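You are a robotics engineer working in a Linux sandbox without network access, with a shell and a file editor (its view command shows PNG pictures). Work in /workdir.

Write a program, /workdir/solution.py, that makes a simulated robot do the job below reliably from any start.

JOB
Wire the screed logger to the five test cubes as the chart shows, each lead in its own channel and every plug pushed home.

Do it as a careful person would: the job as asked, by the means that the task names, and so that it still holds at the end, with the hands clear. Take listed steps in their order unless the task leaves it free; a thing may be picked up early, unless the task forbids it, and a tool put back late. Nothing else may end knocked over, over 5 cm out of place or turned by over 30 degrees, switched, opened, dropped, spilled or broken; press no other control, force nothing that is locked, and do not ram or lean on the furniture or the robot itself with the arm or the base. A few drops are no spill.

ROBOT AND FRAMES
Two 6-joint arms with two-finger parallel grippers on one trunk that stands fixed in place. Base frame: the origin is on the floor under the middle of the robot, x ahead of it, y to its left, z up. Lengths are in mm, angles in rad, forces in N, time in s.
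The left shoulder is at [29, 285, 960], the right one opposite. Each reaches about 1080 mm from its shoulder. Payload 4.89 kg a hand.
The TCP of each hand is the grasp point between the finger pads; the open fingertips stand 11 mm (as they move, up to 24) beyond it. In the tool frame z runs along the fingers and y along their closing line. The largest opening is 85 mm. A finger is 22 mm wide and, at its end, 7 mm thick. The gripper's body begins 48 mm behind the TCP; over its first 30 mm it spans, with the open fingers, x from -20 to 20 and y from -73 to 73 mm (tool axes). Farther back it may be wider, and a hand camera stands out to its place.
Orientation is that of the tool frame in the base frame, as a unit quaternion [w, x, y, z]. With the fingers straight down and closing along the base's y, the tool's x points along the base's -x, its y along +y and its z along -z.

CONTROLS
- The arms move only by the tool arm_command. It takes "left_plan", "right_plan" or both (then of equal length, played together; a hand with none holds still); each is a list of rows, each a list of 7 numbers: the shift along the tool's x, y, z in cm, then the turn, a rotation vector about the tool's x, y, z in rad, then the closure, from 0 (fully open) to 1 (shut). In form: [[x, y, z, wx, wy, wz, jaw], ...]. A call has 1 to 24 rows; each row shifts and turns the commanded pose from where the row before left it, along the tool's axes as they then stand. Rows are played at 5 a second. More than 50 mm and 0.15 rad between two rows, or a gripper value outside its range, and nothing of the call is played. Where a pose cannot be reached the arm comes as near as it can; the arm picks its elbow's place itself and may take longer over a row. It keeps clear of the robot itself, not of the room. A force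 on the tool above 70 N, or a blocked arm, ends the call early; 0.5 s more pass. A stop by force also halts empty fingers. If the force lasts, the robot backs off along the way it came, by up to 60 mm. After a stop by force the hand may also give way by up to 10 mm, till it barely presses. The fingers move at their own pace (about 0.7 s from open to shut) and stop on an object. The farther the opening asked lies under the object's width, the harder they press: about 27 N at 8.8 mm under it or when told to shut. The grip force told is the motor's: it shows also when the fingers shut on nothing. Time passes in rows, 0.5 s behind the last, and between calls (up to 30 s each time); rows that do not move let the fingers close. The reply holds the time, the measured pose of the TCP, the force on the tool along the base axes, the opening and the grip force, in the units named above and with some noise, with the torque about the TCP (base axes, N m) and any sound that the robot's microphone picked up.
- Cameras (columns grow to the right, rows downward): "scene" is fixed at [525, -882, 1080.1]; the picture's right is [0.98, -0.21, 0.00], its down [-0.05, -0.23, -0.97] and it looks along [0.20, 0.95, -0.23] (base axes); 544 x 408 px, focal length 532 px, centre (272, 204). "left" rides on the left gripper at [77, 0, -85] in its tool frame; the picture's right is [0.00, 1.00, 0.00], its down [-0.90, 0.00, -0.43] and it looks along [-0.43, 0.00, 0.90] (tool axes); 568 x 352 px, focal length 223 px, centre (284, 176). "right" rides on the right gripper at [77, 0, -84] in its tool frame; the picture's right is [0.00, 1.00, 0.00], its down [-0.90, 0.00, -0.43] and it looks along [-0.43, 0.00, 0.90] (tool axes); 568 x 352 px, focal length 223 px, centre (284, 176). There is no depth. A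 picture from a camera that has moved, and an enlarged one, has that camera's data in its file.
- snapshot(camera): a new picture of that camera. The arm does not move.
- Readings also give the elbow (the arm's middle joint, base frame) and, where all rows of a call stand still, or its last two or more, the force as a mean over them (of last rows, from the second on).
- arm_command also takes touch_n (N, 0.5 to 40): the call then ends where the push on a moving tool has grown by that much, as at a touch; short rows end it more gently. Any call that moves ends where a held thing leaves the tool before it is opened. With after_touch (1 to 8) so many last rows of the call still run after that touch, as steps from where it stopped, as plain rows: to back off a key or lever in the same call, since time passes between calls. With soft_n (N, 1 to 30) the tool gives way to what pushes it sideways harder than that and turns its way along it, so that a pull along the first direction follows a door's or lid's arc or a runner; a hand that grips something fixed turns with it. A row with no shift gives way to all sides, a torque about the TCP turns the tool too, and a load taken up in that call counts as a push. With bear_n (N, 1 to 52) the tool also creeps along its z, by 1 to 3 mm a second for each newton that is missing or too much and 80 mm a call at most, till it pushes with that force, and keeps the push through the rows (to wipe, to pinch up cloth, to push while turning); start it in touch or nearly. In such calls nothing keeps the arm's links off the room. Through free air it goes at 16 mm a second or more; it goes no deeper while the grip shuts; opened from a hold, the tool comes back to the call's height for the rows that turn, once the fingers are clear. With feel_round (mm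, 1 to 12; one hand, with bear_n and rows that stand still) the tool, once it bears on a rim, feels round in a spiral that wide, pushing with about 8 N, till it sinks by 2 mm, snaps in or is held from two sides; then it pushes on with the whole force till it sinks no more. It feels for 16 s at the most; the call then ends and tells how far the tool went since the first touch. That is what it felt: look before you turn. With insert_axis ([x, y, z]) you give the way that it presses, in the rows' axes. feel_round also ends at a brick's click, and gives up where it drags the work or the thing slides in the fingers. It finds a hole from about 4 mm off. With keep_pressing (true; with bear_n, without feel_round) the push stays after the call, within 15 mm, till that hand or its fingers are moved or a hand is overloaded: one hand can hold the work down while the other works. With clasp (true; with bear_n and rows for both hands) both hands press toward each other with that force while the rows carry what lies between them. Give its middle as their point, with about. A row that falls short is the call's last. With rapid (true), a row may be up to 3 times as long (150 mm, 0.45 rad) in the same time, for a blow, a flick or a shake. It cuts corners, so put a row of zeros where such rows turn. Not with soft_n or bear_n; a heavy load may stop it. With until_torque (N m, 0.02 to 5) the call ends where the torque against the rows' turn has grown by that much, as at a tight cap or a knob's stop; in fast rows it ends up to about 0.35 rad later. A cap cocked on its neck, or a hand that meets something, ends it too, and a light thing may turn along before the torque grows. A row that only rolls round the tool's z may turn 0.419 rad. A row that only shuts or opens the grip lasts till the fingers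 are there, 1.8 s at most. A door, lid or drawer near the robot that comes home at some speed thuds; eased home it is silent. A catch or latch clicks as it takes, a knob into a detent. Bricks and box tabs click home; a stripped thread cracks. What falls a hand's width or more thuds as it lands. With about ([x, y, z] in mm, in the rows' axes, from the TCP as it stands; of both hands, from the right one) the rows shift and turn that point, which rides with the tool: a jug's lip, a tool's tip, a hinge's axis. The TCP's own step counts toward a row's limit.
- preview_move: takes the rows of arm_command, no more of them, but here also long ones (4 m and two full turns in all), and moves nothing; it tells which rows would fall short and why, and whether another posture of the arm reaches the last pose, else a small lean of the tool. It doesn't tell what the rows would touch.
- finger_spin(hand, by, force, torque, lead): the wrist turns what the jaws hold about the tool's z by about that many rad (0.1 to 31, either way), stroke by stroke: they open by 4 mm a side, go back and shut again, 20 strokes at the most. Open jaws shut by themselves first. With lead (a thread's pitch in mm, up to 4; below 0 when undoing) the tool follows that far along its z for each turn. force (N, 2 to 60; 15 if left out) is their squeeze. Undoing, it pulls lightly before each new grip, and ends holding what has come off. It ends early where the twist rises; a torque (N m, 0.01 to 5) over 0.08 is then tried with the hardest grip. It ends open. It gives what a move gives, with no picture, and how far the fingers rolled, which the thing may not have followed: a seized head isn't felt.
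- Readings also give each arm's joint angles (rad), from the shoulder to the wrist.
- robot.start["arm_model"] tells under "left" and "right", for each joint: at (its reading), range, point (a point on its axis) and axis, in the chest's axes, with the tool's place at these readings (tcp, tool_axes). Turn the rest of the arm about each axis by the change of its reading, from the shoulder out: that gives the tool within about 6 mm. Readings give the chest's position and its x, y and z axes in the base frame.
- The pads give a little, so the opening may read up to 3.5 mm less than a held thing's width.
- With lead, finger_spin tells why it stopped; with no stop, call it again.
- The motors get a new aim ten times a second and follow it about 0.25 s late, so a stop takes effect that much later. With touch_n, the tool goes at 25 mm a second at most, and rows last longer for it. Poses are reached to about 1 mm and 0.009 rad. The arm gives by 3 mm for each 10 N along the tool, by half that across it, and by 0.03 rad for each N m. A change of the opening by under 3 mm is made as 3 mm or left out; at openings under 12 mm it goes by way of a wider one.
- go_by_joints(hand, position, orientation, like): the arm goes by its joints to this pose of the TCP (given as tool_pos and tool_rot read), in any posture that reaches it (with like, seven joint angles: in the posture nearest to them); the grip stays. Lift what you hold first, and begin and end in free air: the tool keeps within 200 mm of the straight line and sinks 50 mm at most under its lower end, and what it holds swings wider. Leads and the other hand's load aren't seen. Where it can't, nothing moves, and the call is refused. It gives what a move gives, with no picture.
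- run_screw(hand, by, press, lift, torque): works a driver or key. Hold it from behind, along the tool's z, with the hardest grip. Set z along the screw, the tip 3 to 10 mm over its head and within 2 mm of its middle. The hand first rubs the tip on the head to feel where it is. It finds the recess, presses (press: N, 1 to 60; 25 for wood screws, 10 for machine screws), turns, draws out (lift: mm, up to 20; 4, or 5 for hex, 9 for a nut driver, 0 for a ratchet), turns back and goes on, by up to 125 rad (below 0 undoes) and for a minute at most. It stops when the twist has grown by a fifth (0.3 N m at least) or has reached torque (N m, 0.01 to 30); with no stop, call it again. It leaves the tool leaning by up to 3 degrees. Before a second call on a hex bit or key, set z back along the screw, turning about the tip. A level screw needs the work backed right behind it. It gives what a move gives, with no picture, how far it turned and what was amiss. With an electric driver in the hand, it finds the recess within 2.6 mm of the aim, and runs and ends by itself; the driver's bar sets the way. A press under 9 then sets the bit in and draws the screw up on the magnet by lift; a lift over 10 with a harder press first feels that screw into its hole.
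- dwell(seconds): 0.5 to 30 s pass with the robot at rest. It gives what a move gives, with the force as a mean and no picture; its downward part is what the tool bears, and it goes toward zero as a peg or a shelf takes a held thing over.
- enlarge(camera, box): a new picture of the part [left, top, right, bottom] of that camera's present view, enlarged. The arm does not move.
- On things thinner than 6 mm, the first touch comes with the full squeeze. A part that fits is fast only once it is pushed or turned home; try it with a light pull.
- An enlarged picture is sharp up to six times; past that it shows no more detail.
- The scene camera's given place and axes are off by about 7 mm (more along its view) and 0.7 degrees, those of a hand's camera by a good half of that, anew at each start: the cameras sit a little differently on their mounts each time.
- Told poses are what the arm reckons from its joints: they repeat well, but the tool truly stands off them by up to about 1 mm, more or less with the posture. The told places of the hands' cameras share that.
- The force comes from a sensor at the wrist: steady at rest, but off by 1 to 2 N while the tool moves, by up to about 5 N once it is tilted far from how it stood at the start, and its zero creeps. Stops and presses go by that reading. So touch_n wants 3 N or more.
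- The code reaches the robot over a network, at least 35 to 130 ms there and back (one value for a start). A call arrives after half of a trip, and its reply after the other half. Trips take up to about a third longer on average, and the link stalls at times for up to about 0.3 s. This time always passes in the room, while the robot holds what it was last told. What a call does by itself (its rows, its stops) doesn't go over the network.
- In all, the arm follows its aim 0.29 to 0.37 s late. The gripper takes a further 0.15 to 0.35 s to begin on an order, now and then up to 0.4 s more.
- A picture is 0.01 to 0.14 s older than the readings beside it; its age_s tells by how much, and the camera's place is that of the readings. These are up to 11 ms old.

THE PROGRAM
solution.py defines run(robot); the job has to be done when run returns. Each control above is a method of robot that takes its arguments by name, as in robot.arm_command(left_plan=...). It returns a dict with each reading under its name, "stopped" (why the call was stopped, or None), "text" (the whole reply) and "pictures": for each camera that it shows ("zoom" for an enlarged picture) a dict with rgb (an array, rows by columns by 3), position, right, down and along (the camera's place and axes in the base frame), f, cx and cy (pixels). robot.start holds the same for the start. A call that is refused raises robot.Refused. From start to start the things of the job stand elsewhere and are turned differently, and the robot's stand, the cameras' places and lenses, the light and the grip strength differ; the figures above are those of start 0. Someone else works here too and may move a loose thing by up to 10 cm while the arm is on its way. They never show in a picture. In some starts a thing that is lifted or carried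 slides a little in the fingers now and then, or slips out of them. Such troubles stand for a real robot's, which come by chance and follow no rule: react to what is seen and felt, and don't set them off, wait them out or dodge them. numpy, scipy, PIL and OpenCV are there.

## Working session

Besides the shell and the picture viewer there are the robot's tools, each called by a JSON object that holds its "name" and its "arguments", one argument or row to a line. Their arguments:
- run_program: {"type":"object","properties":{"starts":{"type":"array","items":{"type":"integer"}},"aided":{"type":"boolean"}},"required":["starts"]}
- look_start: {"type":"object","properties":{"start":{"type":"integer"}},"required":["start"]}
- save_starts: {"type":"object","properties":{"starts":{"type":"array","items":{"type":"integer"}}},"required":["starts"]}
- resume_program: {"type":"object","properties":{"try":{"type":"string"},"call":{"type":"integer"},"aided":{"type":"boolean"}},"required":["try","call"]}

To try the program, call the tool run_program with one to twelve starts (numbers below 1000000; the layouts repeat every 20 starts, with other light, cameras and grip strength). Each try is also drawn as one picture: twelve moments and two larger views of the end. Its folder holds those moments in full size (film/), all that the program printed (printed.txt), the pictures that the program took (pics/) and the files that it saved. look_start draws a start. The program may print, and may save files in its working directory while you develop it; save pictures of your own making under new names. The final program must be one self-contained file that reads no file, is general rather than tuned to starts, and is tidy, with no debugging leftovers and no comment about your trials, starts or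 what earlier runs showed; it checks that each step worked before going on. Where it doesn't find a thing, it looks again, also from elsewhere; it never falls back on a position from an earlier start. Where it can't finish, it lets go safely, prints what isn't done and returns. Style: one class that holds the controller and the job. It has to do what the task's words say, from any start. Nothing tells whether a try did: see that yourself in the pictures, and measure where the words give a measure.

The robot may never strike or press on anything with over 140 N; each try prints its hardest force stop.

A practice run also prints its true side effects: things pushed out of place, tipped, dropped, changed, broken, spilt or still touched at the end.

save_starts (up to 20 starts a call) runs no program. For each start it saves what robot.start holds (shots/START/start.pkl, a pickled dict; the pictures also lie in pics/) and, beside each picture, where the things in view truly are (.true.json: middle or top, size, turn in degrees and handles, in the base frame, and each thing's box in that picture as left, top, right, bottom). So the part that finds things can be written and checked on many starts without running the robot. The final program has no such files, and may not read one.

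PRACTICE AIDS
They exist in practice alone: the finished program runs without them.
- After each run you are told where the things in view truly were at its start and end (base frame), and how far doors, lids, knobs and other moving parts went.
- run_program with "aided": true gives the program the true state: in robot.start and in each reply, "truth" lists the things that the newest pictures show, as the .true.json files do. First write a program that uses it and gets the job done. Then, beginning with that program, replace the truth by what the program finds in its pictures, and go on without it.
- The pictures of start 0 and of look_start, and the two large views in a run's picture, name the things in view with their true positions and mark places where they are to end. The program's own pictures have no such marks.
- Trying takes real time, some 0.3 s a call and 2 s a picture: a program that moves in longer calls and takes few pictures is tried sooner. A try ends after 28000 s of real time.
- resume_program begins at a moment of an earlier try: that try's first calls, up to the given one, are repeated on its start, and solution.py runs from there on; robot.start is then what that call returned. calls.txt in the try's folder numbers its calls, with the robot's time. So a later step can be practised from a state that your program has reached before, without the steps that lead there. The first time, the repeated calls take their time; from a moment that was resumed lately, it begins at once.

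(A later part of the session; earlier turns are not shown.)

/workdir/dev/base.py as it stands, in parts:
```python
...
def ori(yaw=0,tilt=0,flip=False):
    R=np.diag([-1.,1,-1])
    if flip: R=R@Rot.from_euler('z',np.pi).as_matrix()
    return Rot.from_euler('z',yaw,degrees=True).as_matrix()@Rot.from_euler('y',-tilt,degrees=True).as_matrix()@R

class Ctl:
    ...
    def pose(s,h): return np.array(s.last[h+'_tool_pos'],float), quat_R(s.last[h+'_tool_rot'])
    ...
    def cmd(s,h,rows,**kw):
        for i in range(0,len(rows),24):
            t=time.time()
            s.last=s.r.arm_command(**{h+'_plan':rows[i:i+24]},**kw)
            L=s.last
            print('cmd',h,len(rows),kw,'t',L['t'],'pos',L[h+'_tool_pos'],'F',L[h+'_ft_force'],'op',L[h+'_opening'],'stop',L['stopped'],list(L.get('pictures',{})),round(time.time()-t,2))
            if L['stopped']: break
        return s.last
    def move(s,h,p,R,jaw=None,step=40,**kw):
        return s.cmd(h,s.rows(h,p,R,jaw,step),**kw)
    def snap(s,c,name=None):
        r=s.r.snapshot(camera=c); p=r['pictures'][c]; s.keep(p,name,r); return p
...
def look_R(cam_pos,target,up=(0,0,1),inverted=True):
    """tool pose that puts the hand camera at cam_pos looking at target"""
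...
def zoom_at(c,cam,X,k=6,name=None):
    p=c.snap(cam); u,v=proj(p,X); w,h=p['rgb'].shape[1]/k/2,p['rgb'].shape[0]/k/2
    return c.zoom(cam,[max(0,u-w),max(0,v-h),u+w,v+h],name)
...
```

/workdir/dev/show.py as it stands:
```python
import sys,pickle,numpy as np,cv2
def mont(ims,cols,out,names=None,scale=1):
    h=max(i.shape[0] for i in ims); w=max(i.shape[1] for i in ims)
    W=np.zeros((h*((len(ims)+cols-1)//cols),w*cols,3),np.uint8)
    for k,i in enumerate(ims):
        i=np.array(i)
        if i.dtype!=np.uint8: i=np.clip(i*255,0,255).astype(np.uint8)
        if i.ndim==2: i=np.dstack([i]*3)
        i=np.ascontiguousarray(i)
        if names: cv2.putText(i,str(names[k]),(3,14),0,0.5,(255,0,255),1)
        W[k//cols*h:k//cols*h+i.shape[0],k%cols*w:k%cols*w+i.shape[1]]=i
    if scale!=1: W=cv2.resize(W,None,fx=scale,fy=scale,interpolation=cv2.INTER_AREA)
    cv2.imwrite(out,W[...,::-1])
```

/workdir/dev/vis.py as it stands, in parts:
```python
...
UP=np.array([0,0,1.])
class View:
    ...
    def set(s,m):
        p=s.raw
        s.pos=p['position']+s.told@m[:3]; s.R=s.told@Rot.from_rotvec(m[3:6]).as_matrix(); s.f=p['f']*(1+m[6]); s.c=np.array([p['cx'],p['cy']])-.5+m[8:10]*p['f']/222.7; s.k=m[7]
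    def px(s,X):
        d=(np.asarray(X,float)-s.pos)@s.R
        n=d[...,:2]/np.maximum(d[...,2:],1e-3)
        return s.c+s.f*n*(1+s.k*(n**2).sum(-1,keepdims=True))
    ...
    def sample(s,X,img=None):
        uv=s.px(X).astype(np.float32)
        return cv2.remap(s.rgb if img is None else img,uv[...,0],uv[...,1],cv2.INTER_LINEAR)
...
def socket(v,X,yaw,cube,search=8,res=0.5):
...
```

```bash
cd /workdir && cat dev/base.py > solution.py; cat >> solution.py <<'EOF'
def run(robot):
    c=Ctl(robot)
    data={}
    def keep(name,h,p): data[name]=(p,c.pose(h),c.last.get('truth'))
    def still(h,n=2): c.cmd(h,[[0,0,0,0,0,0,c.jaw[h]]]*n)
    y0=-90
    h,s='right',-1
    c.move('left',[560,420,1020],ori(0,10))
    c.move(h,[620,s*230,1020],ori(0,30))
    yc=-150
    views=[((740,0,900),(0,15,0)),((740,-60,900),(35,15,0)),((700,100,900),(-35,20,0)),((680,0,880),(0,45,0)),((740,0,950),(0,20,35)),((740,0,950),(0,20,-35)),((770,0,900),(0,0,0))]
    for i,(p,(yaw,tilt,roll)) in enumerate(views):
        R=ori(yaw*s,tilt)@Rot.from_euler('z',roll,degrees=True).as_matrix()
        c.move(h,[p[0],yc+s*p[1],p[2]],R); still(h); keep(f'{h}_cal{i}',h,c.snap(h))
    P=np.array([771,-109,747.])
    for i,off in enumerate([(0,0,135),(-70,0,120),(-5,-60,130),(-110,0,80)]):
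        if i==2: p,R=look_R(P+off,P,up=(1,0,0))
        else: p,R=look_R(P+off,P,up=(1,0,.2))
        print(p); c.move(h,p,R); still(h); keep(f'plug{i}',h,zoom_at(c,h,P,3.5)); keep(f'plugz{i}',h,zoom_at(c,h,P,6))
    for op in (0,14,24,34):
        for tilt in (0,15):
            c.move(h,[770,-20,775],ori(0,tilt),jaw=1-op/85); still(h,4)
            r=c.move(h,[770,-20,755],ori(0,tilt),step=1,touch_n=3)
            print('TOUCH',op,tilt,r['right_opening'],r['right_tool_pos'],r['right_ft_force'])
            c.move(h,[770,-20,790],ori(0,tilt))
    c.move(h,[770,-20,850],ori(0,0),jaw=1-24/85); still(h,3)
    T=c.pose(h)[0]
    p,RL=look_R(T+[0,230,-10],T,inverted=False); c.move('left',p+[0,0,0],RL); still('left')
    keep('side','left',zoom_at(c,'left',T+[0,0,30],1.5))
    keep('sidez','left',zoom_at(c,'left',T,4))
    c.move(h,T,ori(-90,0)); still(h)
    keep('front','left',zoom_at(c,'left',T+[0,0,30],1.5))
    keep('frontz','left',zoom_at(c,'left',T,4))
    data['T']=c.pose(h)
    pickle.dump(data,open('data.pkl','wb'))
EOF
sed -i "s/^            print('cmd'/            if L['stopped']: print('cmd'/" solution.py
```

```text
(no output)
```

{"name": "run_program", "arguments": {
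  "starts": [0],
  "aided": true
}}

```text
start 0: the program ran to its end; ended at 100 s after 93 calls; force stops 2, the hardest at 96 N; side effects: none; picture: runs/008_start0/film.png
truly, at the start (base frame, mm): red lead middle [640.0, 94.0, 744.0]; red plug middle [742.0, 112.0, 747.0], turned -93.0 degrees; red plug middle [734.0, 55.0, 747.0], turned -98.0 degrees; yellow lead middle [682.0, 192.0, 743.0]; yellow plug middle [760.0, 259.0, 747.0], turned -66.0 degrees; yellow plug middle [784.0, 205.0, 747.0], turned -67.0 degrees; blue lead middle [626.0, -318.0, 744.0]; blue plug middle [724.0, -285.0, 747.0], turned -87.0 degrees; blue plug middle [725.0, -345.0, 747.0], turned -89.0 degrees; green lead middle [679.0, -63.0, 743.0]; green plug middle [781.0, -50.0, 747.0], turned -99.0 degrees; green plug middle [771.0, -109.0, 747.0], turned -99.0 degrees; white lead middle [660.0, -231.0, 743.0]; white plug middle [749.0, -178.0, 747.0], turned -76.0 degrees; white plug middle [763.0, -236.0, 747.0], turned -76.0 degrees
truly, at the end (base frame, mm): red lead middle [640.0, 94.0, 744.0]; red plug middle [742.0, 112.0, 747.0], turned -93.0 degrees; red plug middle [734.0, 55.0, 747.0], turned -98.0 degrees; yellow lead middle [682.0, 192.0, 743.0]; yellow plug middle [760.0, 259.0, 747.0], turned -66.0 degrees; yellow plug middle [784.0, 205.0, 747.0], turned -67.0 degrees; blue lead middle [626.0, -318.0, 744.0]; blue plug middle [724.0, -285.0, 747.0], turned -87.0 degrees; blue plug middle [725.0, -345.0, 747.0], turned -89.0 degrees; green lead middle [679.0, -64.0, 743.0]; green plug middle [781.0, -52.0, 747.0], turned -99.0 degrees; green plug middle [771.0, -109.0, 747.0], turned -99.0 degrees; white lead middle [660.0, -231.0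, 743.0]; white plug middle [749.0, -178.0, 747.0], turned -76.0 degrees; white plug middle [763.0, -236.0, 747.0], turned -76.0 degrees; cement cube middle [873.0, 124.0, 775.0], turned -90.0 degrees
ong as the tool got [] 0.79
TOUCH 0 0 0.0 [769.6, -19.4, 764.2] [-0.6, -0.6, 1.3]
cmd right 20 {'touch_n': 3} t 53.0 pos [769.8, -20.3, 766.2] F [-0.6, -0.4, 0.8] op 0.0 stop stopped in row 12 (right hand): the force on the tool changed by as much as was asked; the commanded pose now lies on the row's line, as far along as the tool got [] 0.7
TOUCH 0 15 0.0 [769.8, -20.3, 766.2] [-0.6, -0.4, 0.8]
cmd right 20 {'touch_n': 3} t 58.9 pos [769.9, -19.1, 770.8] F [-0.2, -0.2, 1.1] op 13.9 stop stopped in row 8 (right hand): the force on the tool changed by as much as was asked; the commanded pose now lies on the row's line, as far along as the tool got [] 0.75
TOUCH 14 0 13.9 [769.9, -19.1, 770.8] [-0.2, -0.2, 1.1]
cmd right 21 {'touch_n': 3} t 64.7 pos [770.1, -19.0, 771.0] F [-0.9, 0.4, 1.1] op 13.9 stop stopped in row 8 (right hand): the force on the tool changed by as much as was asked; the commanded pose now lies on the row's line, as far along as the tool got [] 0.79
TOUCH 14 15 13.9 [770.1, -19.0, 771.0] [-0.9, 0.4, 1.1]
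cmd right 21 {'touch_n': 3} t 69.5 pos [769.4, -19.2, 774.8] F [-0.2, -0.3, 0.1] op 24.0 stop stopped in row 4 (right hand): the force on the tool changed by as much as was asked; the commanded pose now lies on the row's line, as far along as the tool got [] 0.62
TOUCH 24 0 24.0 [769.4, -19.2, 774.8] [-0.2, -0.3, 0.1]
cmd right 22 {'touch_n': 3} t 75.4 pos [770.2, -19.3, 771.7] F [-0.2, -0.2, 1.3] op 24.0 stop stopped in row 7 (right hand): the force on the tool changed by as much as was asked; the commanded pose now lies on the row's line, as far along as the tool got [] 0.96
TOUCH 24 15 24.0 [770.2, -19.3, 771.7] [-0.2, -0.2, 1.3]
cmd right 21 {'touch_n': 3} t 80.4 pos [769.6, -19.4, 775.5] F [-0.2, 0.2, 1.5] op 34.0 stop stopped in row 3 (right hand): the force on the tool changed by as much as was asked; the commanded pose now lies on the row's line, as far along as the tool got [] 0.66
TOUCH 34 0 34.0 [769.6, -19.4, 775.5] [-0.2, 0.2, 1.5]
cmd right 23 {'touch_n': 3} t 85.9 pos [769.7, -19.3, 773.7] F [-1.1, 0.1, 0.2] op 34.0 stop stopped in row 6 (right hand): the force on the tool changed by as much as was asked; the commanded pose now lies on the row's line, as far along as the tool got [] 0.83
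TOUCH 34 15 34.0 [769.7, -19.3, 773.7] [-1.1, 0.1, 0.2]
cmd left 20 {} t 94.0 pos [758.8, 136.6, 848.7] F [1.3, -2.6, 1.9] op 85.2 stop stopped in row 20 (left hand): the arm was blocked; the commanded pose is now the measured one [] 1.04
```

```bash
cd /workdir; grep TOUCH runs/008_start0/printed.txt; cat > dev/t2.py <<'EOF'
import sys,pickle; sys.path.insert(0,'/workdir/dev')
from vis import *
from show import *
np.set_printoptions(precision=2,suppress=True,linewidth=200)
d=pickle.load(open(f'/workdir/runs/008_start0/data.pkl','rb'))
V={k:View(v[0]) for k,v in d.items() if 'cal' in k}
P=np.array([[838,y,775.] for y in (205,125,45,-228,-313,-14,-52,-90,-128,-166)])
M=np.zeros(10)
for it in range(3):
    obs=[]
    for k,v in V.items():
        for i,X in enumerate(P):
            r=socket(v,X,0,i<5,12 if it==0 else 4)
            if r and r[1]>0.8: obs.append((k,i,v.px(r[0])))
    P0=P.copy()
    def res(x,pri):
        for k,v in V.items(): v.set(x[:10])
        Q=x[10:].reshape(-1,3)
        e=np.concatenate([V[k].px(Q[i])-uv for k,i,uv in obs])/0.3
        return np.r_[e,x[:10]/pri,(Q-P0).ravel()/50]
    pri=np.array([3,3,3,.006,.006,.006,1e-4,1e-4,1e-4,1e-4])
    r=least_squares(res,np.r_[M,P.ravel()],args=(pri,),loss='soft_l1',x_scale=np.r_[pri,np.ones(30)])
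    e=res(r.x,pri)[:-40]*.3; M=r.x[:10]; P=r.x[10:].reshape(-1,3)
print(e.std(),M*[1,1,1,57.3,57.3,57.3,100,100,1,1]); print(P.T)
np.save('/workdir/tmp/M0.npy',M)
ims=[]
for k in ['plug0','plug1','plug2']:
    v=View(d[k][0],M); a=np.radians(-9); ax=np.array([np.cos(a),np.sin(a),0]); sd=np.cross(UP,ax)
    G=np.array([771,-109,747.])+np.arange(-35,35,.0833333)[None,:,None]*ax+np.arange(12,-12,-.0833333)[:,None,None]*sd
    im=v.sample(G).astype(np.uint8).copy()
    im[::6,::60]=(255,0,255); im[24::60,::6]=(255,0,255); ims.append(im)
ims.append(d['plugz3'][0]['rgb'])
mont(ims,2,'/workdir/tmp/m.png')
mont([d[k][0]['rgb'] for k in ('side','sidez','front','frontz')],2,'/workdir/tmp/m2.png')
EOF
python3 dev/t2.py
```

```text
TOUCH 0 0 0.0 [769.6, -19.4, 764.2] [-0.6, -0.6, 1.3]
TOUCH 0 15 0.0 [769.8, -20.3, 766.2] [-0.6, -0.4, 0.8]
TOUCH 14 0 13.9 [769.9, -19.1, 770.8] [-0.2, -0.2, 1.1]
TOUCH 14 15 13.9 [770.1, -19.0, 771.0] [-0.9, 0.4, 1.1]
TOUCH 24 0 24.0 [769.4, -19.2, 774.8] [-0.2, -0.3, 0.1]
TOUCH 24 15 24.0 [770.2, -19.3, 771.7] [-0.2, -0.2, 1.3]
TOUCH 34 0 34.0 [769.6, -19.4, 775.5] [-0.2, 0.2, 1.5]
TOUCH 34 15 34.0 [769.7, -19.3, 773.7] [-1.1, 0.1, 0.2]
0.1113478735795682 [-1.64  5.03  0.22 -0.1   0.3  -0.17 -0.   -0.   -0.   -0.  ]
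[[ 839.42  837.99  838.05  837.91  835.92  838.22  838.38  838.23  838.27  838.18]
 [ 203.91  123.73   45.57 -227.13 -315.2   -14.57  -52.66  -90.84 -128.88 -167.  ]
 [ 774.99  775.53  775.4   775.22  775.09  775.14  774.97  775.05  775.06  775.06]]
```

View /workdir/tmp/m.png

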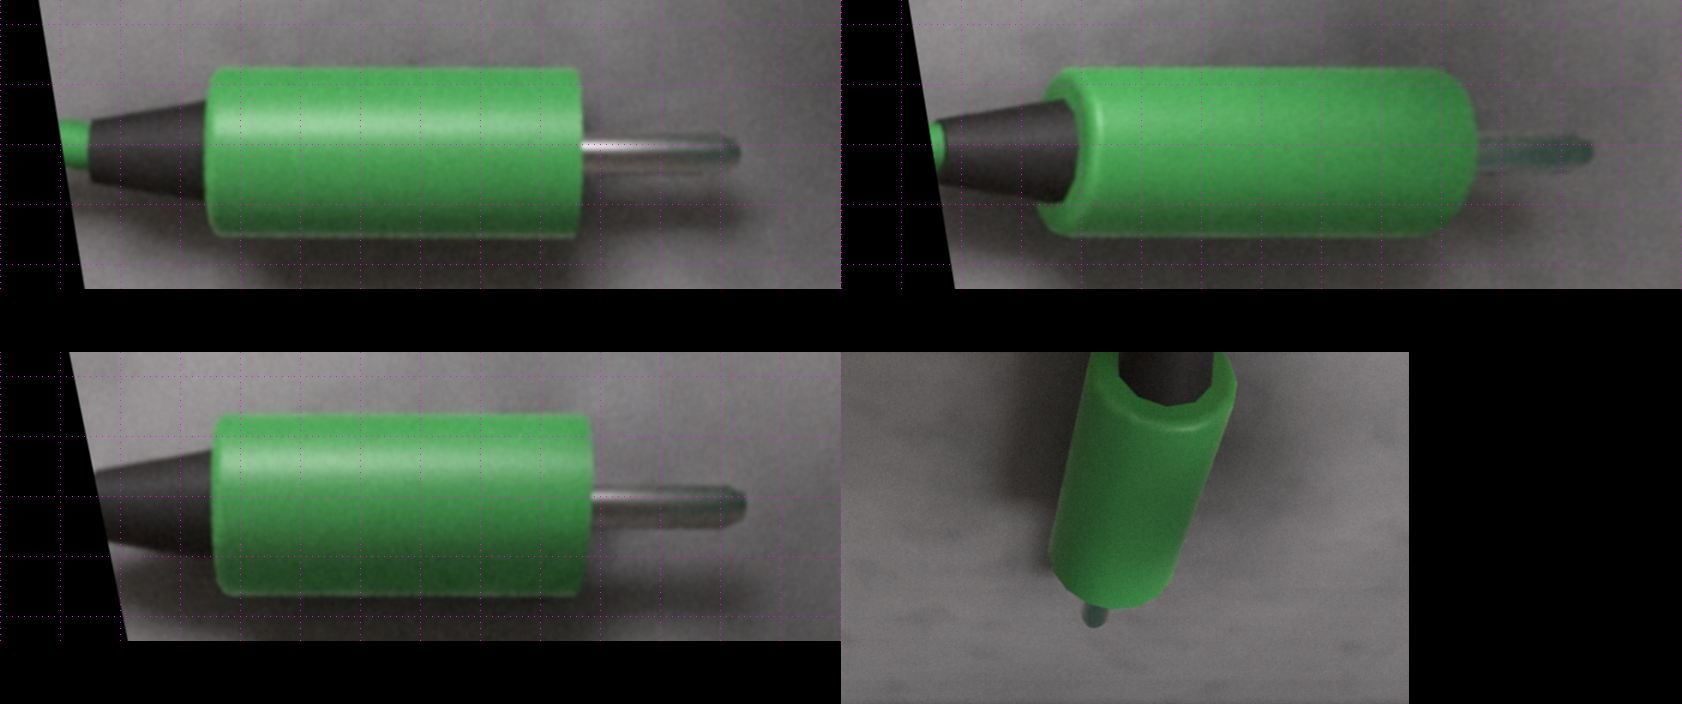

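View /workdir/tmp/m2.png

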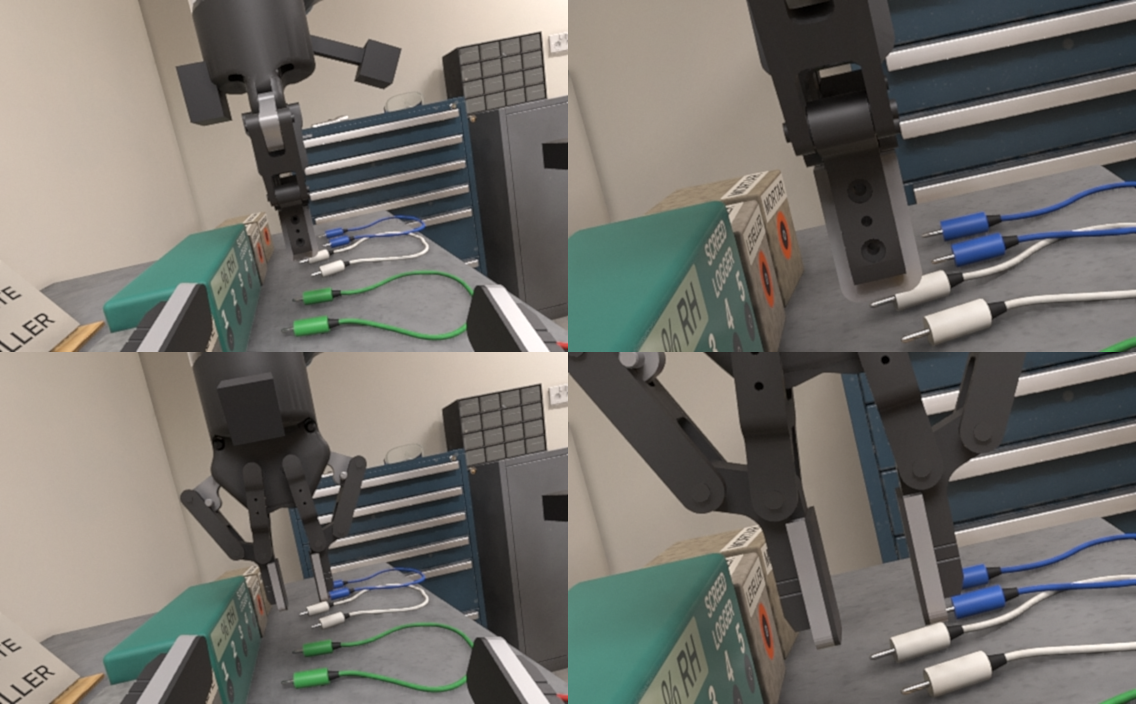

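```bash
mkdir -p /workdir/src && cd /workdir && cat > src/a_geo.py <<'EOF'
"""Wire the screed logger to the five test cubes as the chart shows.

The hand cameras are calibrated on the sockets, the chart is matched to the cube labels, and
then one plug after another is found, gripped from above, lined up by sight and pushed home.
Lengths are in mm and angles in rad; a plug's place is the middle of its barrel.
"""
import itertools
from types import SimpleNamespace

import cv2
import numpy as np
from scipy.optimize import least_squares, linear_sum_assignment
from scipy.spatial.transform import Rotation

UP = np.array([0.0, 0.0, 1.0])
SIDE = {"left": 1, "right": -1}
COLOURS = ("red", "yellow", "blue", "green", "white")

# The gripper.
WIDEST = 85.0
FINGER_REACH, FINGER_HALF_WIDTH, FINGER_THICKNESS = 24.0, 11.0, 7.0
CAMERA_PLACE = np.array([77.0, 0.0, -85.0])

# A plug: its outline as (place along the axis, radius), with the pin at the positive end.
BARREL = ((-15.0, 6.0), (-14.0, 6.9), (14.4, 6.9), (15.0, 6.3))
BOOT = ((-25.0, 2.55), (-15.0, 4.15))
PLUG_RADIUS, BARREL_END, PIN_END = 7.0, 15.0, 29.0
CORD_LENGTH = 330.0

# The sockets and what carries them.
SOCKET_HEIGHT, CHANNEL_PITCH = 35.0, 38.0
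RIM_RADIUS, DISC_RADIUS, COLLAR_RADIUS = 2.6, 9.0, 15.0
CUBE_SIZE, LOGGER_HEIGHT = 71.0, 90.0


# ---------------------------------------------------------------- geometry

def unit(v):
    return v / np.linalg.norm(v, axis=-1, keepdims=True)


def wrap(angle):
    return (angle + np.pi) % (2 * np.pi) - np.pi


def span(low, high, step):
    return np.arange(low, high + step / 2, step)


def frame(yaw, pitch=0.0):
    """Axes (ahead, left, up) of a thing that is turned by yaw and has its nose up by pitch."""
    yaw, pitch = np.broadcast_arrays(yaw, pitch)
    cy, sy, cp, sp = np.cos(yaw), np.sin(yaw), np.cos(pitch), np.sin(pitch)
    columns = (cy * cp, sy * cp, sp), (-sy, cy, 0 * cy), (-cy * sp, -sy * sp, cp)
    return np.stack([np.stack(column, -1) for column in columns], -1)


def heading(axis):
    """The yaw and pitch of a direction."""
    return np.arctan2(axis[1], axis[0]), np.arctan2(axis[2], np.hypot(axis[0], axis[1]))


def hand_axes(yaw, tilt, roll=0.0):
    """Tool axes with the fingers down, leaning ahead by tilt, and the camera behind them."""
    return frame(yaw, tilt) @ np.diag([-1.0, 1.0, -1.0]) @ frame(roll)


def face_grid(centre, yaw, across, up):
    """Points of an upright face, laid out as one who stands before it sees them."""
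    return centre - across[None, :, None] * frame(yaw)[:, 1] + up[:, None, None] * UP


def lattice(*ranges):
    return np.stack(np.meshgrid(*ranges, indexing="ij"), -1).reshape(-1, len(ranges))


def mount(view, error):
    """Correct the told place and axes of a view by its camera's mounting error."""
    view.place = view.told_place + view.told_axes @ error[:3]
    view.axes = view.told_axes @ Rotation.from_rotvec(error[3:]).as_matrix()


def project(view, points):
    local = (points - view.place) @ view.axes
    return view.centre + view.f * local[..., :2] / np.maximum(local[..., 2:], 1e-3)


def ray(view, pixels):
    flat = (np.asarray(pixels, float) - view.centre) / view.f
    return unit(np.concatenate([flat, np.ones_like(flat[..., :1])], -1) @ view.axes.T)


def at_height(view, pixels, z):
    direction = ray(view, pixels)
    return view.place + direction * (z - view.place[2]) / np.minimum(direction[..., 2:], -1e-3)


def in_picture(view, pixels, margin=1):
    size = np.array(view.rgb.shape[1::-1])
    return np.all((pixels >= margin) & (pixels <= size - 1 - margin), axis=-1)


def pick(image, pixels):
    """Values of an image between its pixels; zero outside it."""
    count = pixels.size // 2
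    maps = np.resize(pixels.astype(np.float32), (count // 512 + 1, 512, 2))
    values = cv2.remap(image, maps, None, cv2.INTER_LINEAR)
    return values.reshape(-1, *image.shape[2:])[:count].reshape(pixels.shape[:-1] + image.shape[2:])


def pixel_size(view, point):
    return np.linalg.norm(point - view.place) / view.f


def cross_rays(sights, prior=None, spread=None):
    """The point nearest to the rays from views through points, drawn toward a prior."""
    matrix, vector = np.zeros((3, 3)), np.zeros(3)
    for view, point in sights:
        direction = unit(point - view.place)
        weight = (np.eye(3) - np.outer(direction, direction)) / 0.15 ** 2
        matrix, vector = matrix + weight, vector + weight @ view.place
    if prior is not None:
        weight = np.diag(1 / np.square(spread))
        matrix, vector = matrix + weight, vector + weight @ prior
    return np.linalg.solve(matrix, vector)


def peak(values, index):
    """The place of a maximum between the samples."""
    if not 0 < index < len(values) - 1:
        return float(index)
    before, top, after = values[index - 1:index + 2]
    return index + 0.5 * (before - after) / min(before - 2 * top + after, -1e-9)


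def local_maxima(image, size, floor):
    rows, columns = np.nonzero((image == cv2.dilate(image, np.ones((size, size)))) & (image > floor))
    return np.stack([columns, rows], 1)[np.argsort(-image[rows, columns])]


def blur(image, sigma):
    return cv2.GaussianBlur(image, (0, 0), sigma)


EOF
cat > src/b_sock.py <<'EOF'
# ---------------------------------------------------------------- sockets

def match_socket(view, guess, yaw, kind, search, step=0.5):
    """Find a socket's "collar", "disc" or "rim", or all five "channels", on the face through
    guess. Gives the point and the score of the match."""
    if not in_picture(view, project(view, guess), 6):
        return guess, 0.0
    half = {"collar": 19.0, "disc": 13.0, "rim": 5.0, "channels": 13.0}[kind]
    offsets = np.arange(-2, 3) * CHANNEL_PITCH if kind == "channels" else np.zeros(1)
    wide, high = np.broadcast_to(search, 2)
    half_wide = half + offsets[-1]
    grid = face_grid(guess, yaw, span(-half_wide - wide, half_wide + wide, step),
                     -span(-half - high, half + high, step))
    red, green, blue = np.moveaxis(pick(view.rgb, project(view, grid)), -1, 0)
    across, up = np.meshgrid(span(-half_wide, half_wide, step), span(-half, half, step))
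    radius = np.min([np.hypot(across - offset, up) for offset in offsets], axis=0)
    soft = max(step, pixel_size(view, guess))

    def disc(size):
        return 0.5 - 0.5 * np.tanh((radius - size) / soft)

    if kind == "collar":
        image, template = red - (green + blue) / 2, disc(COLLAR_RADIUS) - disc(DISC_RADIUS)
    elif kind == "rim":
        grey = np.minimum(np.minimum(red, green), blue)
        image = cv2.morphologyEx(grey, cv2.MORPH_TOPHAT, np.ones((round(1.6 / step),) * 2))
        template = disc(RIM_RADIUS + 0.35) - disc(RIM_RADIUS - 0.35)
    else:
        image, template = green - 0.6 * red, -disc(DISC_RADIUS)
    scores = cv2.matchTemplate(image, template.astype(np.float32), cv2.TM_CCOEFF_NORMED)
    row, column = np.unravel_index(scores.argmax(), scores.shape)
    if not (0 < row < scores.shape[0] - 1 and 0 < column < scores.shape[1] - 1):
        return guess, 0.0
    across, up = peak(scores[row], column) * step - wide, high - peak(scores[:, column], row) * step
    return guess - across * frame(yaw)[:, 1] + up * UP, float(scores[row, column])


def find_collars(view):
    """Rough places of the cubes' orange collars in a view; their size gives the distance."""
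    red, green, blue = np.moveaxis(view.rgb, -1, 0)
    orange = blur((red - green - 2 * np.maximum(0, blue - green)) / (red + 30), 3)
    found = []
    for pixel in local_maxima(orange, 13, 0.08)[:40]:
        direction = ray(view, pixel)
        if direction[0] < 0.2 or any(np.linalg.norm(project(view, p) - pixel) < 12 for p in found):
            continue
        point, score = max((match_socket(view, view.place + direction * distance, 0.0, "collar", 12, 1.0)
                            for distance in np.geomspace(180, 800, 30)), key=lambda match: match[1])
        if score > 0.85 and all(np.linalg.norm(project(view, p) - project(view, point)) > 6 for p in found):
            found.append(point)
    return found


def pair_collars(first, second):
    """Places of the collars that two views show, from left to right."""
    ones, others = find_collars(first), find_collars(second)
    if not ones or not others:
        return []
    gaps = np.linalg.norm((np.array(ones)[:, None] - np.array(others)) * [0.5, 1, 0.5], axis=-1)
    pairs = [(i, j) for i, j in zip(*linear_sum_assignment(np.minimum(gaps, 50))) if gaps[i, j] < 50]
    if not pairs:
        return []
    places = [cross_rays([(first, ones[i]), (second, others[j])]) for i, j in pairs]
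    height = np.median(places, axis=0)[2]
    for view, points, paired in zip((first, second), (ones, others), zip(*pairs)):
        places += [at_height(view, project(view, point), height) for i, point in enumerate(points)
                   if i not in paired and abs(point[2] - height) < 45]
    return sorted((p for p in places if abs(p[2] - height) < 15), key=lambda p: -p[1])


def face_yaw(view, socket):
    """The turn of a cube's face: that at which its edges and its label lie level."""
    yaws = np.radians(span(-40, 40, 0.5))
    sharpness = []
    for yaw in yaws:
        grid = face_grid(socket, yaw, span(-31, 31, 0.5), span(-40, 40, 0.25))
        profile = pick(view.rgb, project(view, grid)).mean(axis=(1, 2))
        sharpness.append(np.sum(np.diff(profile) ** 2))
    return yaws[0] + peak(sharpness, int(np.argmax(sharpness))) * (yaws[1] - yaws[0])


def adjust_cameras(sights, points):
    """Fit both cameras' mounting errors and the points to sights (view, point's index, pixel)."""
    hands = np.array([list(SIDE).index(view.hand) for view, _, _ in sights])
    indices = np.array([index for _, index, _ in sights])
    places = np.array([view.told_place for view, _, _ in sights])
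    axes = np.array([view.told_axes for view, _, _ in sights])
    bearings = np.array([(pixel - view.centre) / view.f for view, _, pixel in sights])
    spread = np.r_[np.tile([3.5, 3.5, 3.5, 0.006, 0.006, 0.006], 2), np.full(points.size, 30.0)]
    start = np.r_[np.zeros(12), points.ravel()]

    def residuals(x):
        errors, fitted = x[:12].reshape(2, 6), x[12:].reshape(-1, 3)
        local = np.einsum("nij,ni->nj", axes, fitted[indices] - places) - errors[hands, :3]
        local = Rotation.from_rotvec(-errors[hands, 3:]).apply(local)
        return np.r_[(local[:, :2] / local[:, 2:] - bearings).ravel() / 0.001, (x - start) / spread]

    fit = least_squares(residuals, start, loss="soft_l1", x_scale=spread)
    return dict(zip(SIDE, fit.x[:12].reshape(2, 6))), fit.x[12:].reshape(-1, 3), np.median(np.abs(fit.fun))


# ---------------------------------------------------------------- chart and labels

def tint(rgb, colour):
    """How strongly the pixels have one of the four hues, from 0 to 1."""
    red, green, blue = np.moveaxis(rgb, -1, 0)
    excess = {"red": (red - np.maximum(green, blue) - np.abs(green - blue)) / 0.4,
              "yellow": (np.minimum(red, green) - blue - np.abs(red - 1.15 * green)) / 0.35,
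              "blue": (blue - np.maximum(red, green)) / 0.32,
              "green": (green - np.maximum(red, blue)) / 0.3}[colour]
    return np.clip(excess / (rgb.max(axis=-1) + 15), 0, 1)


def balanced(view):
    """The picture without its colour cast, taking the most common colour for grey."""
    pixels = view.rgb[::3, ::3].reshape(-1, 3)
    top, bottom = pixels.max(axis=1), pixels.min(axis=1)
    greys = pixels[(top > 60) & (top < 250) & (top - bottom < 0.25 * top)]
    if len(greys) < 200:
        return view.rgb
    cast = np.median(greys / greys.mean(axis=1, keepdims=True), axis=0)
    return (view.rgb / cast).astype(np.float32)


def chart_bars(view):
    """The two ends of each coloured bar of the chart, as pixels: the reader's left one first."""
    rgb, choices = balanced(view), []
    for colour in COLOURS[:4]:
        count, labels, stats, _ = cv2.connectedComponentsWithStats((tint(rgb, colour) > 0.5).astype(np.uint8))
        bars = []
        for label in np.argsort(-stats[1:, cv2.CC_STAT_AREA])[:6] + 1:
            pixels = np.argwhere(labels == label)[:, ::-1].astype(float)
            if len(pixels) < 30:
                continue
            spreads, directions = np.linalg.eigh(np.cov(pixels.T))
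            if spreads[1] > 25 * spreads[0]:
                half = directions[:, 1] * np.sqrt(3 * spreads[1])
                ends = [pixels.mean(axis=0) - half, pixels.mean(axis=0) + half]
                bars.append(sorted(ends, key=lambda end: -ray(view, end)[1]))
        choices.append(bars)

    def disorder(bars):
        bars = np.array(bars)
        along = bars[:, 1] - bars[:, 0]
        length = np.linalg.norm(along, axis=1).mean()
        return (along.std(axis=0).sum() + (bars.mean(axis=1) @ unit(along[0])).std()) / length

    best = min(itertools.product(*choices), key=disorder, default=None)
    return dict(zip(COLOURS, np.array(best))) if best and disorder(best) < 0.3 else None


def word_shape(grey, least):
    """The dark lettering in a crop, scaled to a fixed box, and its width over its height."""
    paper = cv2.morphologyEx(grey, cv2.MORPH_CLOSE, np.ones((len(grey) // 2,) * 2))
    ink = 1 - grey / np.maximum(paper, 1)
    _, labels, stats, _ = cv2.connectedComponentsWithStats((ink > 0.5 * np.percentile(ink, 98)).astype(np.uint8))
    left, top, width, height = stats[1:, :4].T
    letters = (height > least) & (top > 0) & (top + height < len(grey))
    letters &= (left > 0) & (left + width < grey.shape[1])
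    if not letters.any():
        return None
    box = ink[top[letters].min():(top + height)[letters].max(), left[letters].min():(left + width)[letters].max()]
    shape = blur(cv2.resize(box, (120, 20), interpolation=cv2.INTER_AREA), 1.0)
    return unit((shape - shape.mean()).ravel()), box.shape[1] / box.shape[0]


def read_chart(view):
    """The chart's rows from the top down, each as a colour and the shape of its cube's name."""
    bars = chart_bars(view)
    if bars is None:
        return None
    order = sorted(bars, key=lambda colour: -ray(view, bars[colour].mean(axis=0))[2])
    ends = np.array([bars[colour] for colour in order]).reshape(-1, 2)
    length, pitch, best = 240, 64, None
    for gap in range(5):
        flat = np.array([(x, (row + 1) * pitch) for row in range(5) if row != gap for x in (0, length)], float)
        warp = cv2.findHomography(flat, ends)[0]
        misfit = np.abs(cv2.perspectiveTransform(flat[None], warp)[0] - ends).max()
        if misfit > 0.03 * np.linalg.norm(ends[1] - ends[0]):
            continue
        sheet = cv2.warpPerspective(view.rgb.mean(axis=-1), warp, (int(2.15 * length), 6 * pitch),
                                    flags=cv2.INTER_LINEAR | cv2.WARP_INVERSE_MAP)
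        middle = (gap + 1) * pitch
        profile = np.percentile(sheet[middle - 16:middle + 17, 10:length - 10], 75, axis=1)
        outline = profile[13:20].min() - max(profile[:13].min(), profile[20:].min())
        if best is None or outline > best[0]:
            best = outline, gap, sheet
    if best is None:
        return None
    _, gap, sheet = best
    order.insert(gap, "white")
    words = [word_shape(sheet[row * pitch + 24:row * pitch + 94, length + 6:], 12) for row in range(5)]
    return list(zip(order, words)) if all(words) else None


def read_label(view, socket, yaw):
    grid = face_grid(socket, yaw, span(-34, 34, 0.25), -span(-32, -17, 0.25))
    return word_shape(pick(view.rgb, project(view, grid)).mean(axis=-1), 14)


def match_words(names, labels):
    """Which label goes with each name, or None where that is in doubt."""
    scores = np.array([[name[0] @ label[0] for label in labels] for name in names])
    totals = sorted((scores[range(5), order].sum(), order) for order in itertools.permutations(range(5)))
    order = totals[-1][1]
    return order if totals[-1][0] - totals[-2][0] > 0.2 and scores[range(5), order].min() > 0.4 else None


EOF
cat > src/c_plug.py <<'EOF'
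# ---------------------------------------------------------------- plugs

def shades(view, bench):
    """Maps of a view, from 0 to 1: one for each lead's colour, "dark", and "any" for them all."""
    if view.shades is None:
        rgb = blur(balanced(view), 0.7)
        maps = {colour: tint(rgb, colour) for colour in COLOURS[:4]}
        size = int(np.clip(24 * view.f / max(view.place[2] - bench, 80), 9, 301)) | 1
        low, high = rgb.min(axis=-1), rgb.max(axis=-1)
        shrink = max(1, size // 15)
        ground = cv2.medianBlur(np.clip(low[::shrink, ::shrink], 0, 255).astype(np.uint8), 2 * size // shrink | 1)
        ground = cv2.resize(ground.astype(np.float32), low.shape[::-1]) + 5
        maps["white"] = np.clip((low / ground - 1.03) / 0.17, 0, 1) * np.clip((low / (high + 1) - 0.65) / 0.1, 0, 1)
        maps["dark"] = np.clip((0.8 - high / ground) / 0.25, 0, 1)
        maps["any"] = np.max([maps[colour] for colour in COLOURS] + [np.clip((0.5 - high / ground) / 0.1, 0, 1)], axis=0)
        view.shades = maps
    return view.shades


def plug_likeness(view, maps, colour, places, axes):
    """How much a view looks like a plug at each of many poses, up to about 1."""
    def mean(shade, along, across):
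        points = places[:, None] + lattice(along, across, [0.0]) @ np.swapaxes(axes, 1, 2)
        return pick(maps[shade], project(view, points)).mean(axis=1)

    barrel = mean(colour, [-10, -5, 0, 5, 10, 13], [-4, 0, 4])
    flanks = mean(colour, [-12, -4, 4, 12], [-10, 10]) + mean(colour, [23], [-4.5, 4.5]) / 2
    boot = mean("dark", [-21, -18], [-1.2, 1.2]) - mean(colour, [-21, -18], [0])
    return 0.6 * barrel - 0.5 * flanks + 0.3 * boot + 0.1 * mean(colour, [-29, -32], [0])


def find_plugs(view, bench, colour, wanted):
    """Plugs of a colour on the bench, as (score, place, yaw), where wanted(place) holds."""
    maps, height = shades(view, bench), bench + PLUG_RADIUS
    scale = view.f / (view.place[2] - height)
    found = []
    for pixel in local_maxima(blur(maps[colour], 3.5 * scale), int(12 * scale) | 1, 0.42)[:30]:
        place = at_height(view, pixel, height)
        if not wanted(place) or any(np.linalg.norm(place - other) < 14 for _, other, _ in found):
            continue
        yaw = 0.0
        for shifts, turns in ((span(-10, 10, 2.5), span(-180, 168, 12)), (span(-2, 2, 1), span(-12, 12, 3))):
            tries = lattice(shifts, shifts, [0.0], np.radians(turns)) + [*place, yaw]
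            scores = plug_likeness(view, maps, colour, tries[:, :3], frame(tries[:, 3]))
            place, yaw = tries[scores.argmax(), :3], wrap(tries[scores.argmax(), 3])
        if scores.max() > 0.5:
            found.append((float(scores.max()), place, yaw))
    return sorted(found, key=lambda plug: -plug[0])


def plug_outline(view, pose):
    """Points on the visible outlines of the barrel and the boot, in the plug's own axes, with
    their outward normals in the picture and a flag for those of the boot."""
    axes, angles = frame(*pose[3:5]), np.linspace(0, 2 * np.pi, 36, endpoint=False)
    parts = []
    for profile in (BARREL, BOOT):
        corners = np.concatenate([np.c_[np.full(36, along), radius * np.cos(angles), radius * np.sin(angles)]
                                  for along, radius in profile])
        pixels = project(view, pose[:3] + corners @ axes.T)
        hull = cv2.convexHull(pixels.astype(np.float32), returnPoints=False).ravel()
        edges = pixels[np.roll(hull, -1)] - pixels[hull]
        normals = unit(edges[:, ::-1] * [1, -1])
        normals *= np.sign(np.sum(normals * (pixels[hull] - pixels.mean(axis=0))))
        run = np.r_[0, np.cumsum(np.linalg.norm(edges, axis=1))]
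        marks = np.arange(0, run[-1], 0.7 / pixel_size(view, pose[:3]))
        edge = np.searchsorted(run, marks, side="right") - 1
        share = ((marks - run[edge]) / (run[edge + 1] - run[edge]))[:, None]
        points = corners[hull][edge] * (1 - share) + corners[np.roll(hull, -1)][edge] * share
        parts.append((points, normals[edge], pixels[hull], normals))
    from_behind = (view.place - pose[:3]) @ axes[:, 0] < BARREL[0][0]
    near, far = (1, 0) if from_behind else (0, 1)
    pixels = project(view, pose[:3] + parts[far][0] @ axes.T)
    outside = np.einsum("nmk,mk->nm", pixels[:, None] - parts[near][2], parts[near][3]).max(axis=1)
    shown = [np.ones(len(part[0]), bool) for part in parts]
    shown[far] = outside * pixel_size(view, pose[:3]) > 0.7
    shown[1] &= parts[1][0][:, 0] > BOOT[0][0] + 0.5
    points, normals = (np.concatenate([part[k][keep] for part, keep in zip(parts, shown)]) for k in (0, 1))
    return points, normals, np.arange(len(points)) >= shown[0].sum()


def plug_edges(view, colour, pose, reach):
    """Where the picture has the edges of a plug's outline, up to reach mm from the pose's."""
    points, normals, of_boot = plug_outline(view, pose)
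    size = pixel_size(view, pose[:3])
    pixels = project(view, plug_points(pose, points))
    keep = in_picture(view, pixels, 3)
    points, normals, of_boot, pixels = points[keep], normals[keep], of_boot[keep], pixels[keep]
    if view.smooth is None:
        view.smooth = blur(balanced(view), 0.8)
    steps = np.arange(-np.ceil(reach / size) - 2, np.ceil(reach / size) + 3)
    lines = pixels[:, None] + steps[:, None] * normals[:, None]
    rgb = np.mean([pick(view.smooth, lines + aside * normals[:, None, ::-1] * [1, -1])
                   for aside in (-1.5, 0, 1.5)], axis=0)
    inner, outer = rgb[:, :-2], rgb[:, 2:]
    level = np.maximum(inner, outer).max(axis=(1, 2))[:, None] + 30
    if colour == "white":
        fall = np.abs(inner - outer).max(axis=-1) * np.where(inner.min(axis=-1) > outer.min(axis=-1), 1, 0.4)
    else:
        hue = {"red": (1, -0.5, -0.5), "yellow": (0.5, 0.5, -1), "blue": (-0.7, -0.3, 1), "green": (-0.4, 1, -0.6)}
        fall = (inner - outer) @ hue[colour]
    strength = np.where(of_boot[:, None], outer.max(axis=-1) - inner.max(axis=-1), fall) / level
    best = np.argmax(strength * np.exp(-0.5 * (steps[1:-1] * size / reach) ** 2), axis=1)
    offsets = np.array([np.clip(peak(row, k) - k, -1, 1) + steps[k + 1] for row, k in zip(strength, best)])
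    clear = strength[np.arange(len(best)), best] > 0.025
    return points, normals, pixels + offsets.reshape(-1, 1) * normals, clear


def plug_points(pose, points):
    """Base-frame places of a plug's own points. A pose is x, y, z, yaw, pitch and a girth, which
    allows for the barrel's facets."""
    return pose[:3] + (points * [1, pose[5], pose[5]]) @ frame(*pose[3:5]).T


def fit_plug(views, colour, start, prior, spread, reaches=(2.5, 1.8, 1.2, 0.8, 0.5)):
    """Fit a plug's pose to its edges in views. Gives the pose and the share of the outline met."""
    pose, nudges = np.array(start, float), np.diag([0.01, 0.01, 0.01, 1e-3, 1e-3, 1e-3])
    for reach in reaches:
        edges = [plug_edges(view, colour, pose, reach) for view in views]
        clear = np.concatenate([edge[3] for edge in edges])
        if clear.sum() < 20:
            return pose, 0.0

        def misses(trial):
            return np.concatenate([np.sum((project(view, plug_points(trial, points)) - pixels) * normals, axis=1)
                                   * pixel_size(view, pose[:3])
                                   for view, (points, normals, pixels, _) in zip(views, edges)])

        for _ in range(3):
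            miss = misses(pose)
            slopes = np.stack([(misses(pose + nudge) - miss) / nudge.sum() for nudge in nudges], axis=1)
            weights = clear / (1 + (miss / (0.3 * reach)) ** 2) / 0.3 ** 2
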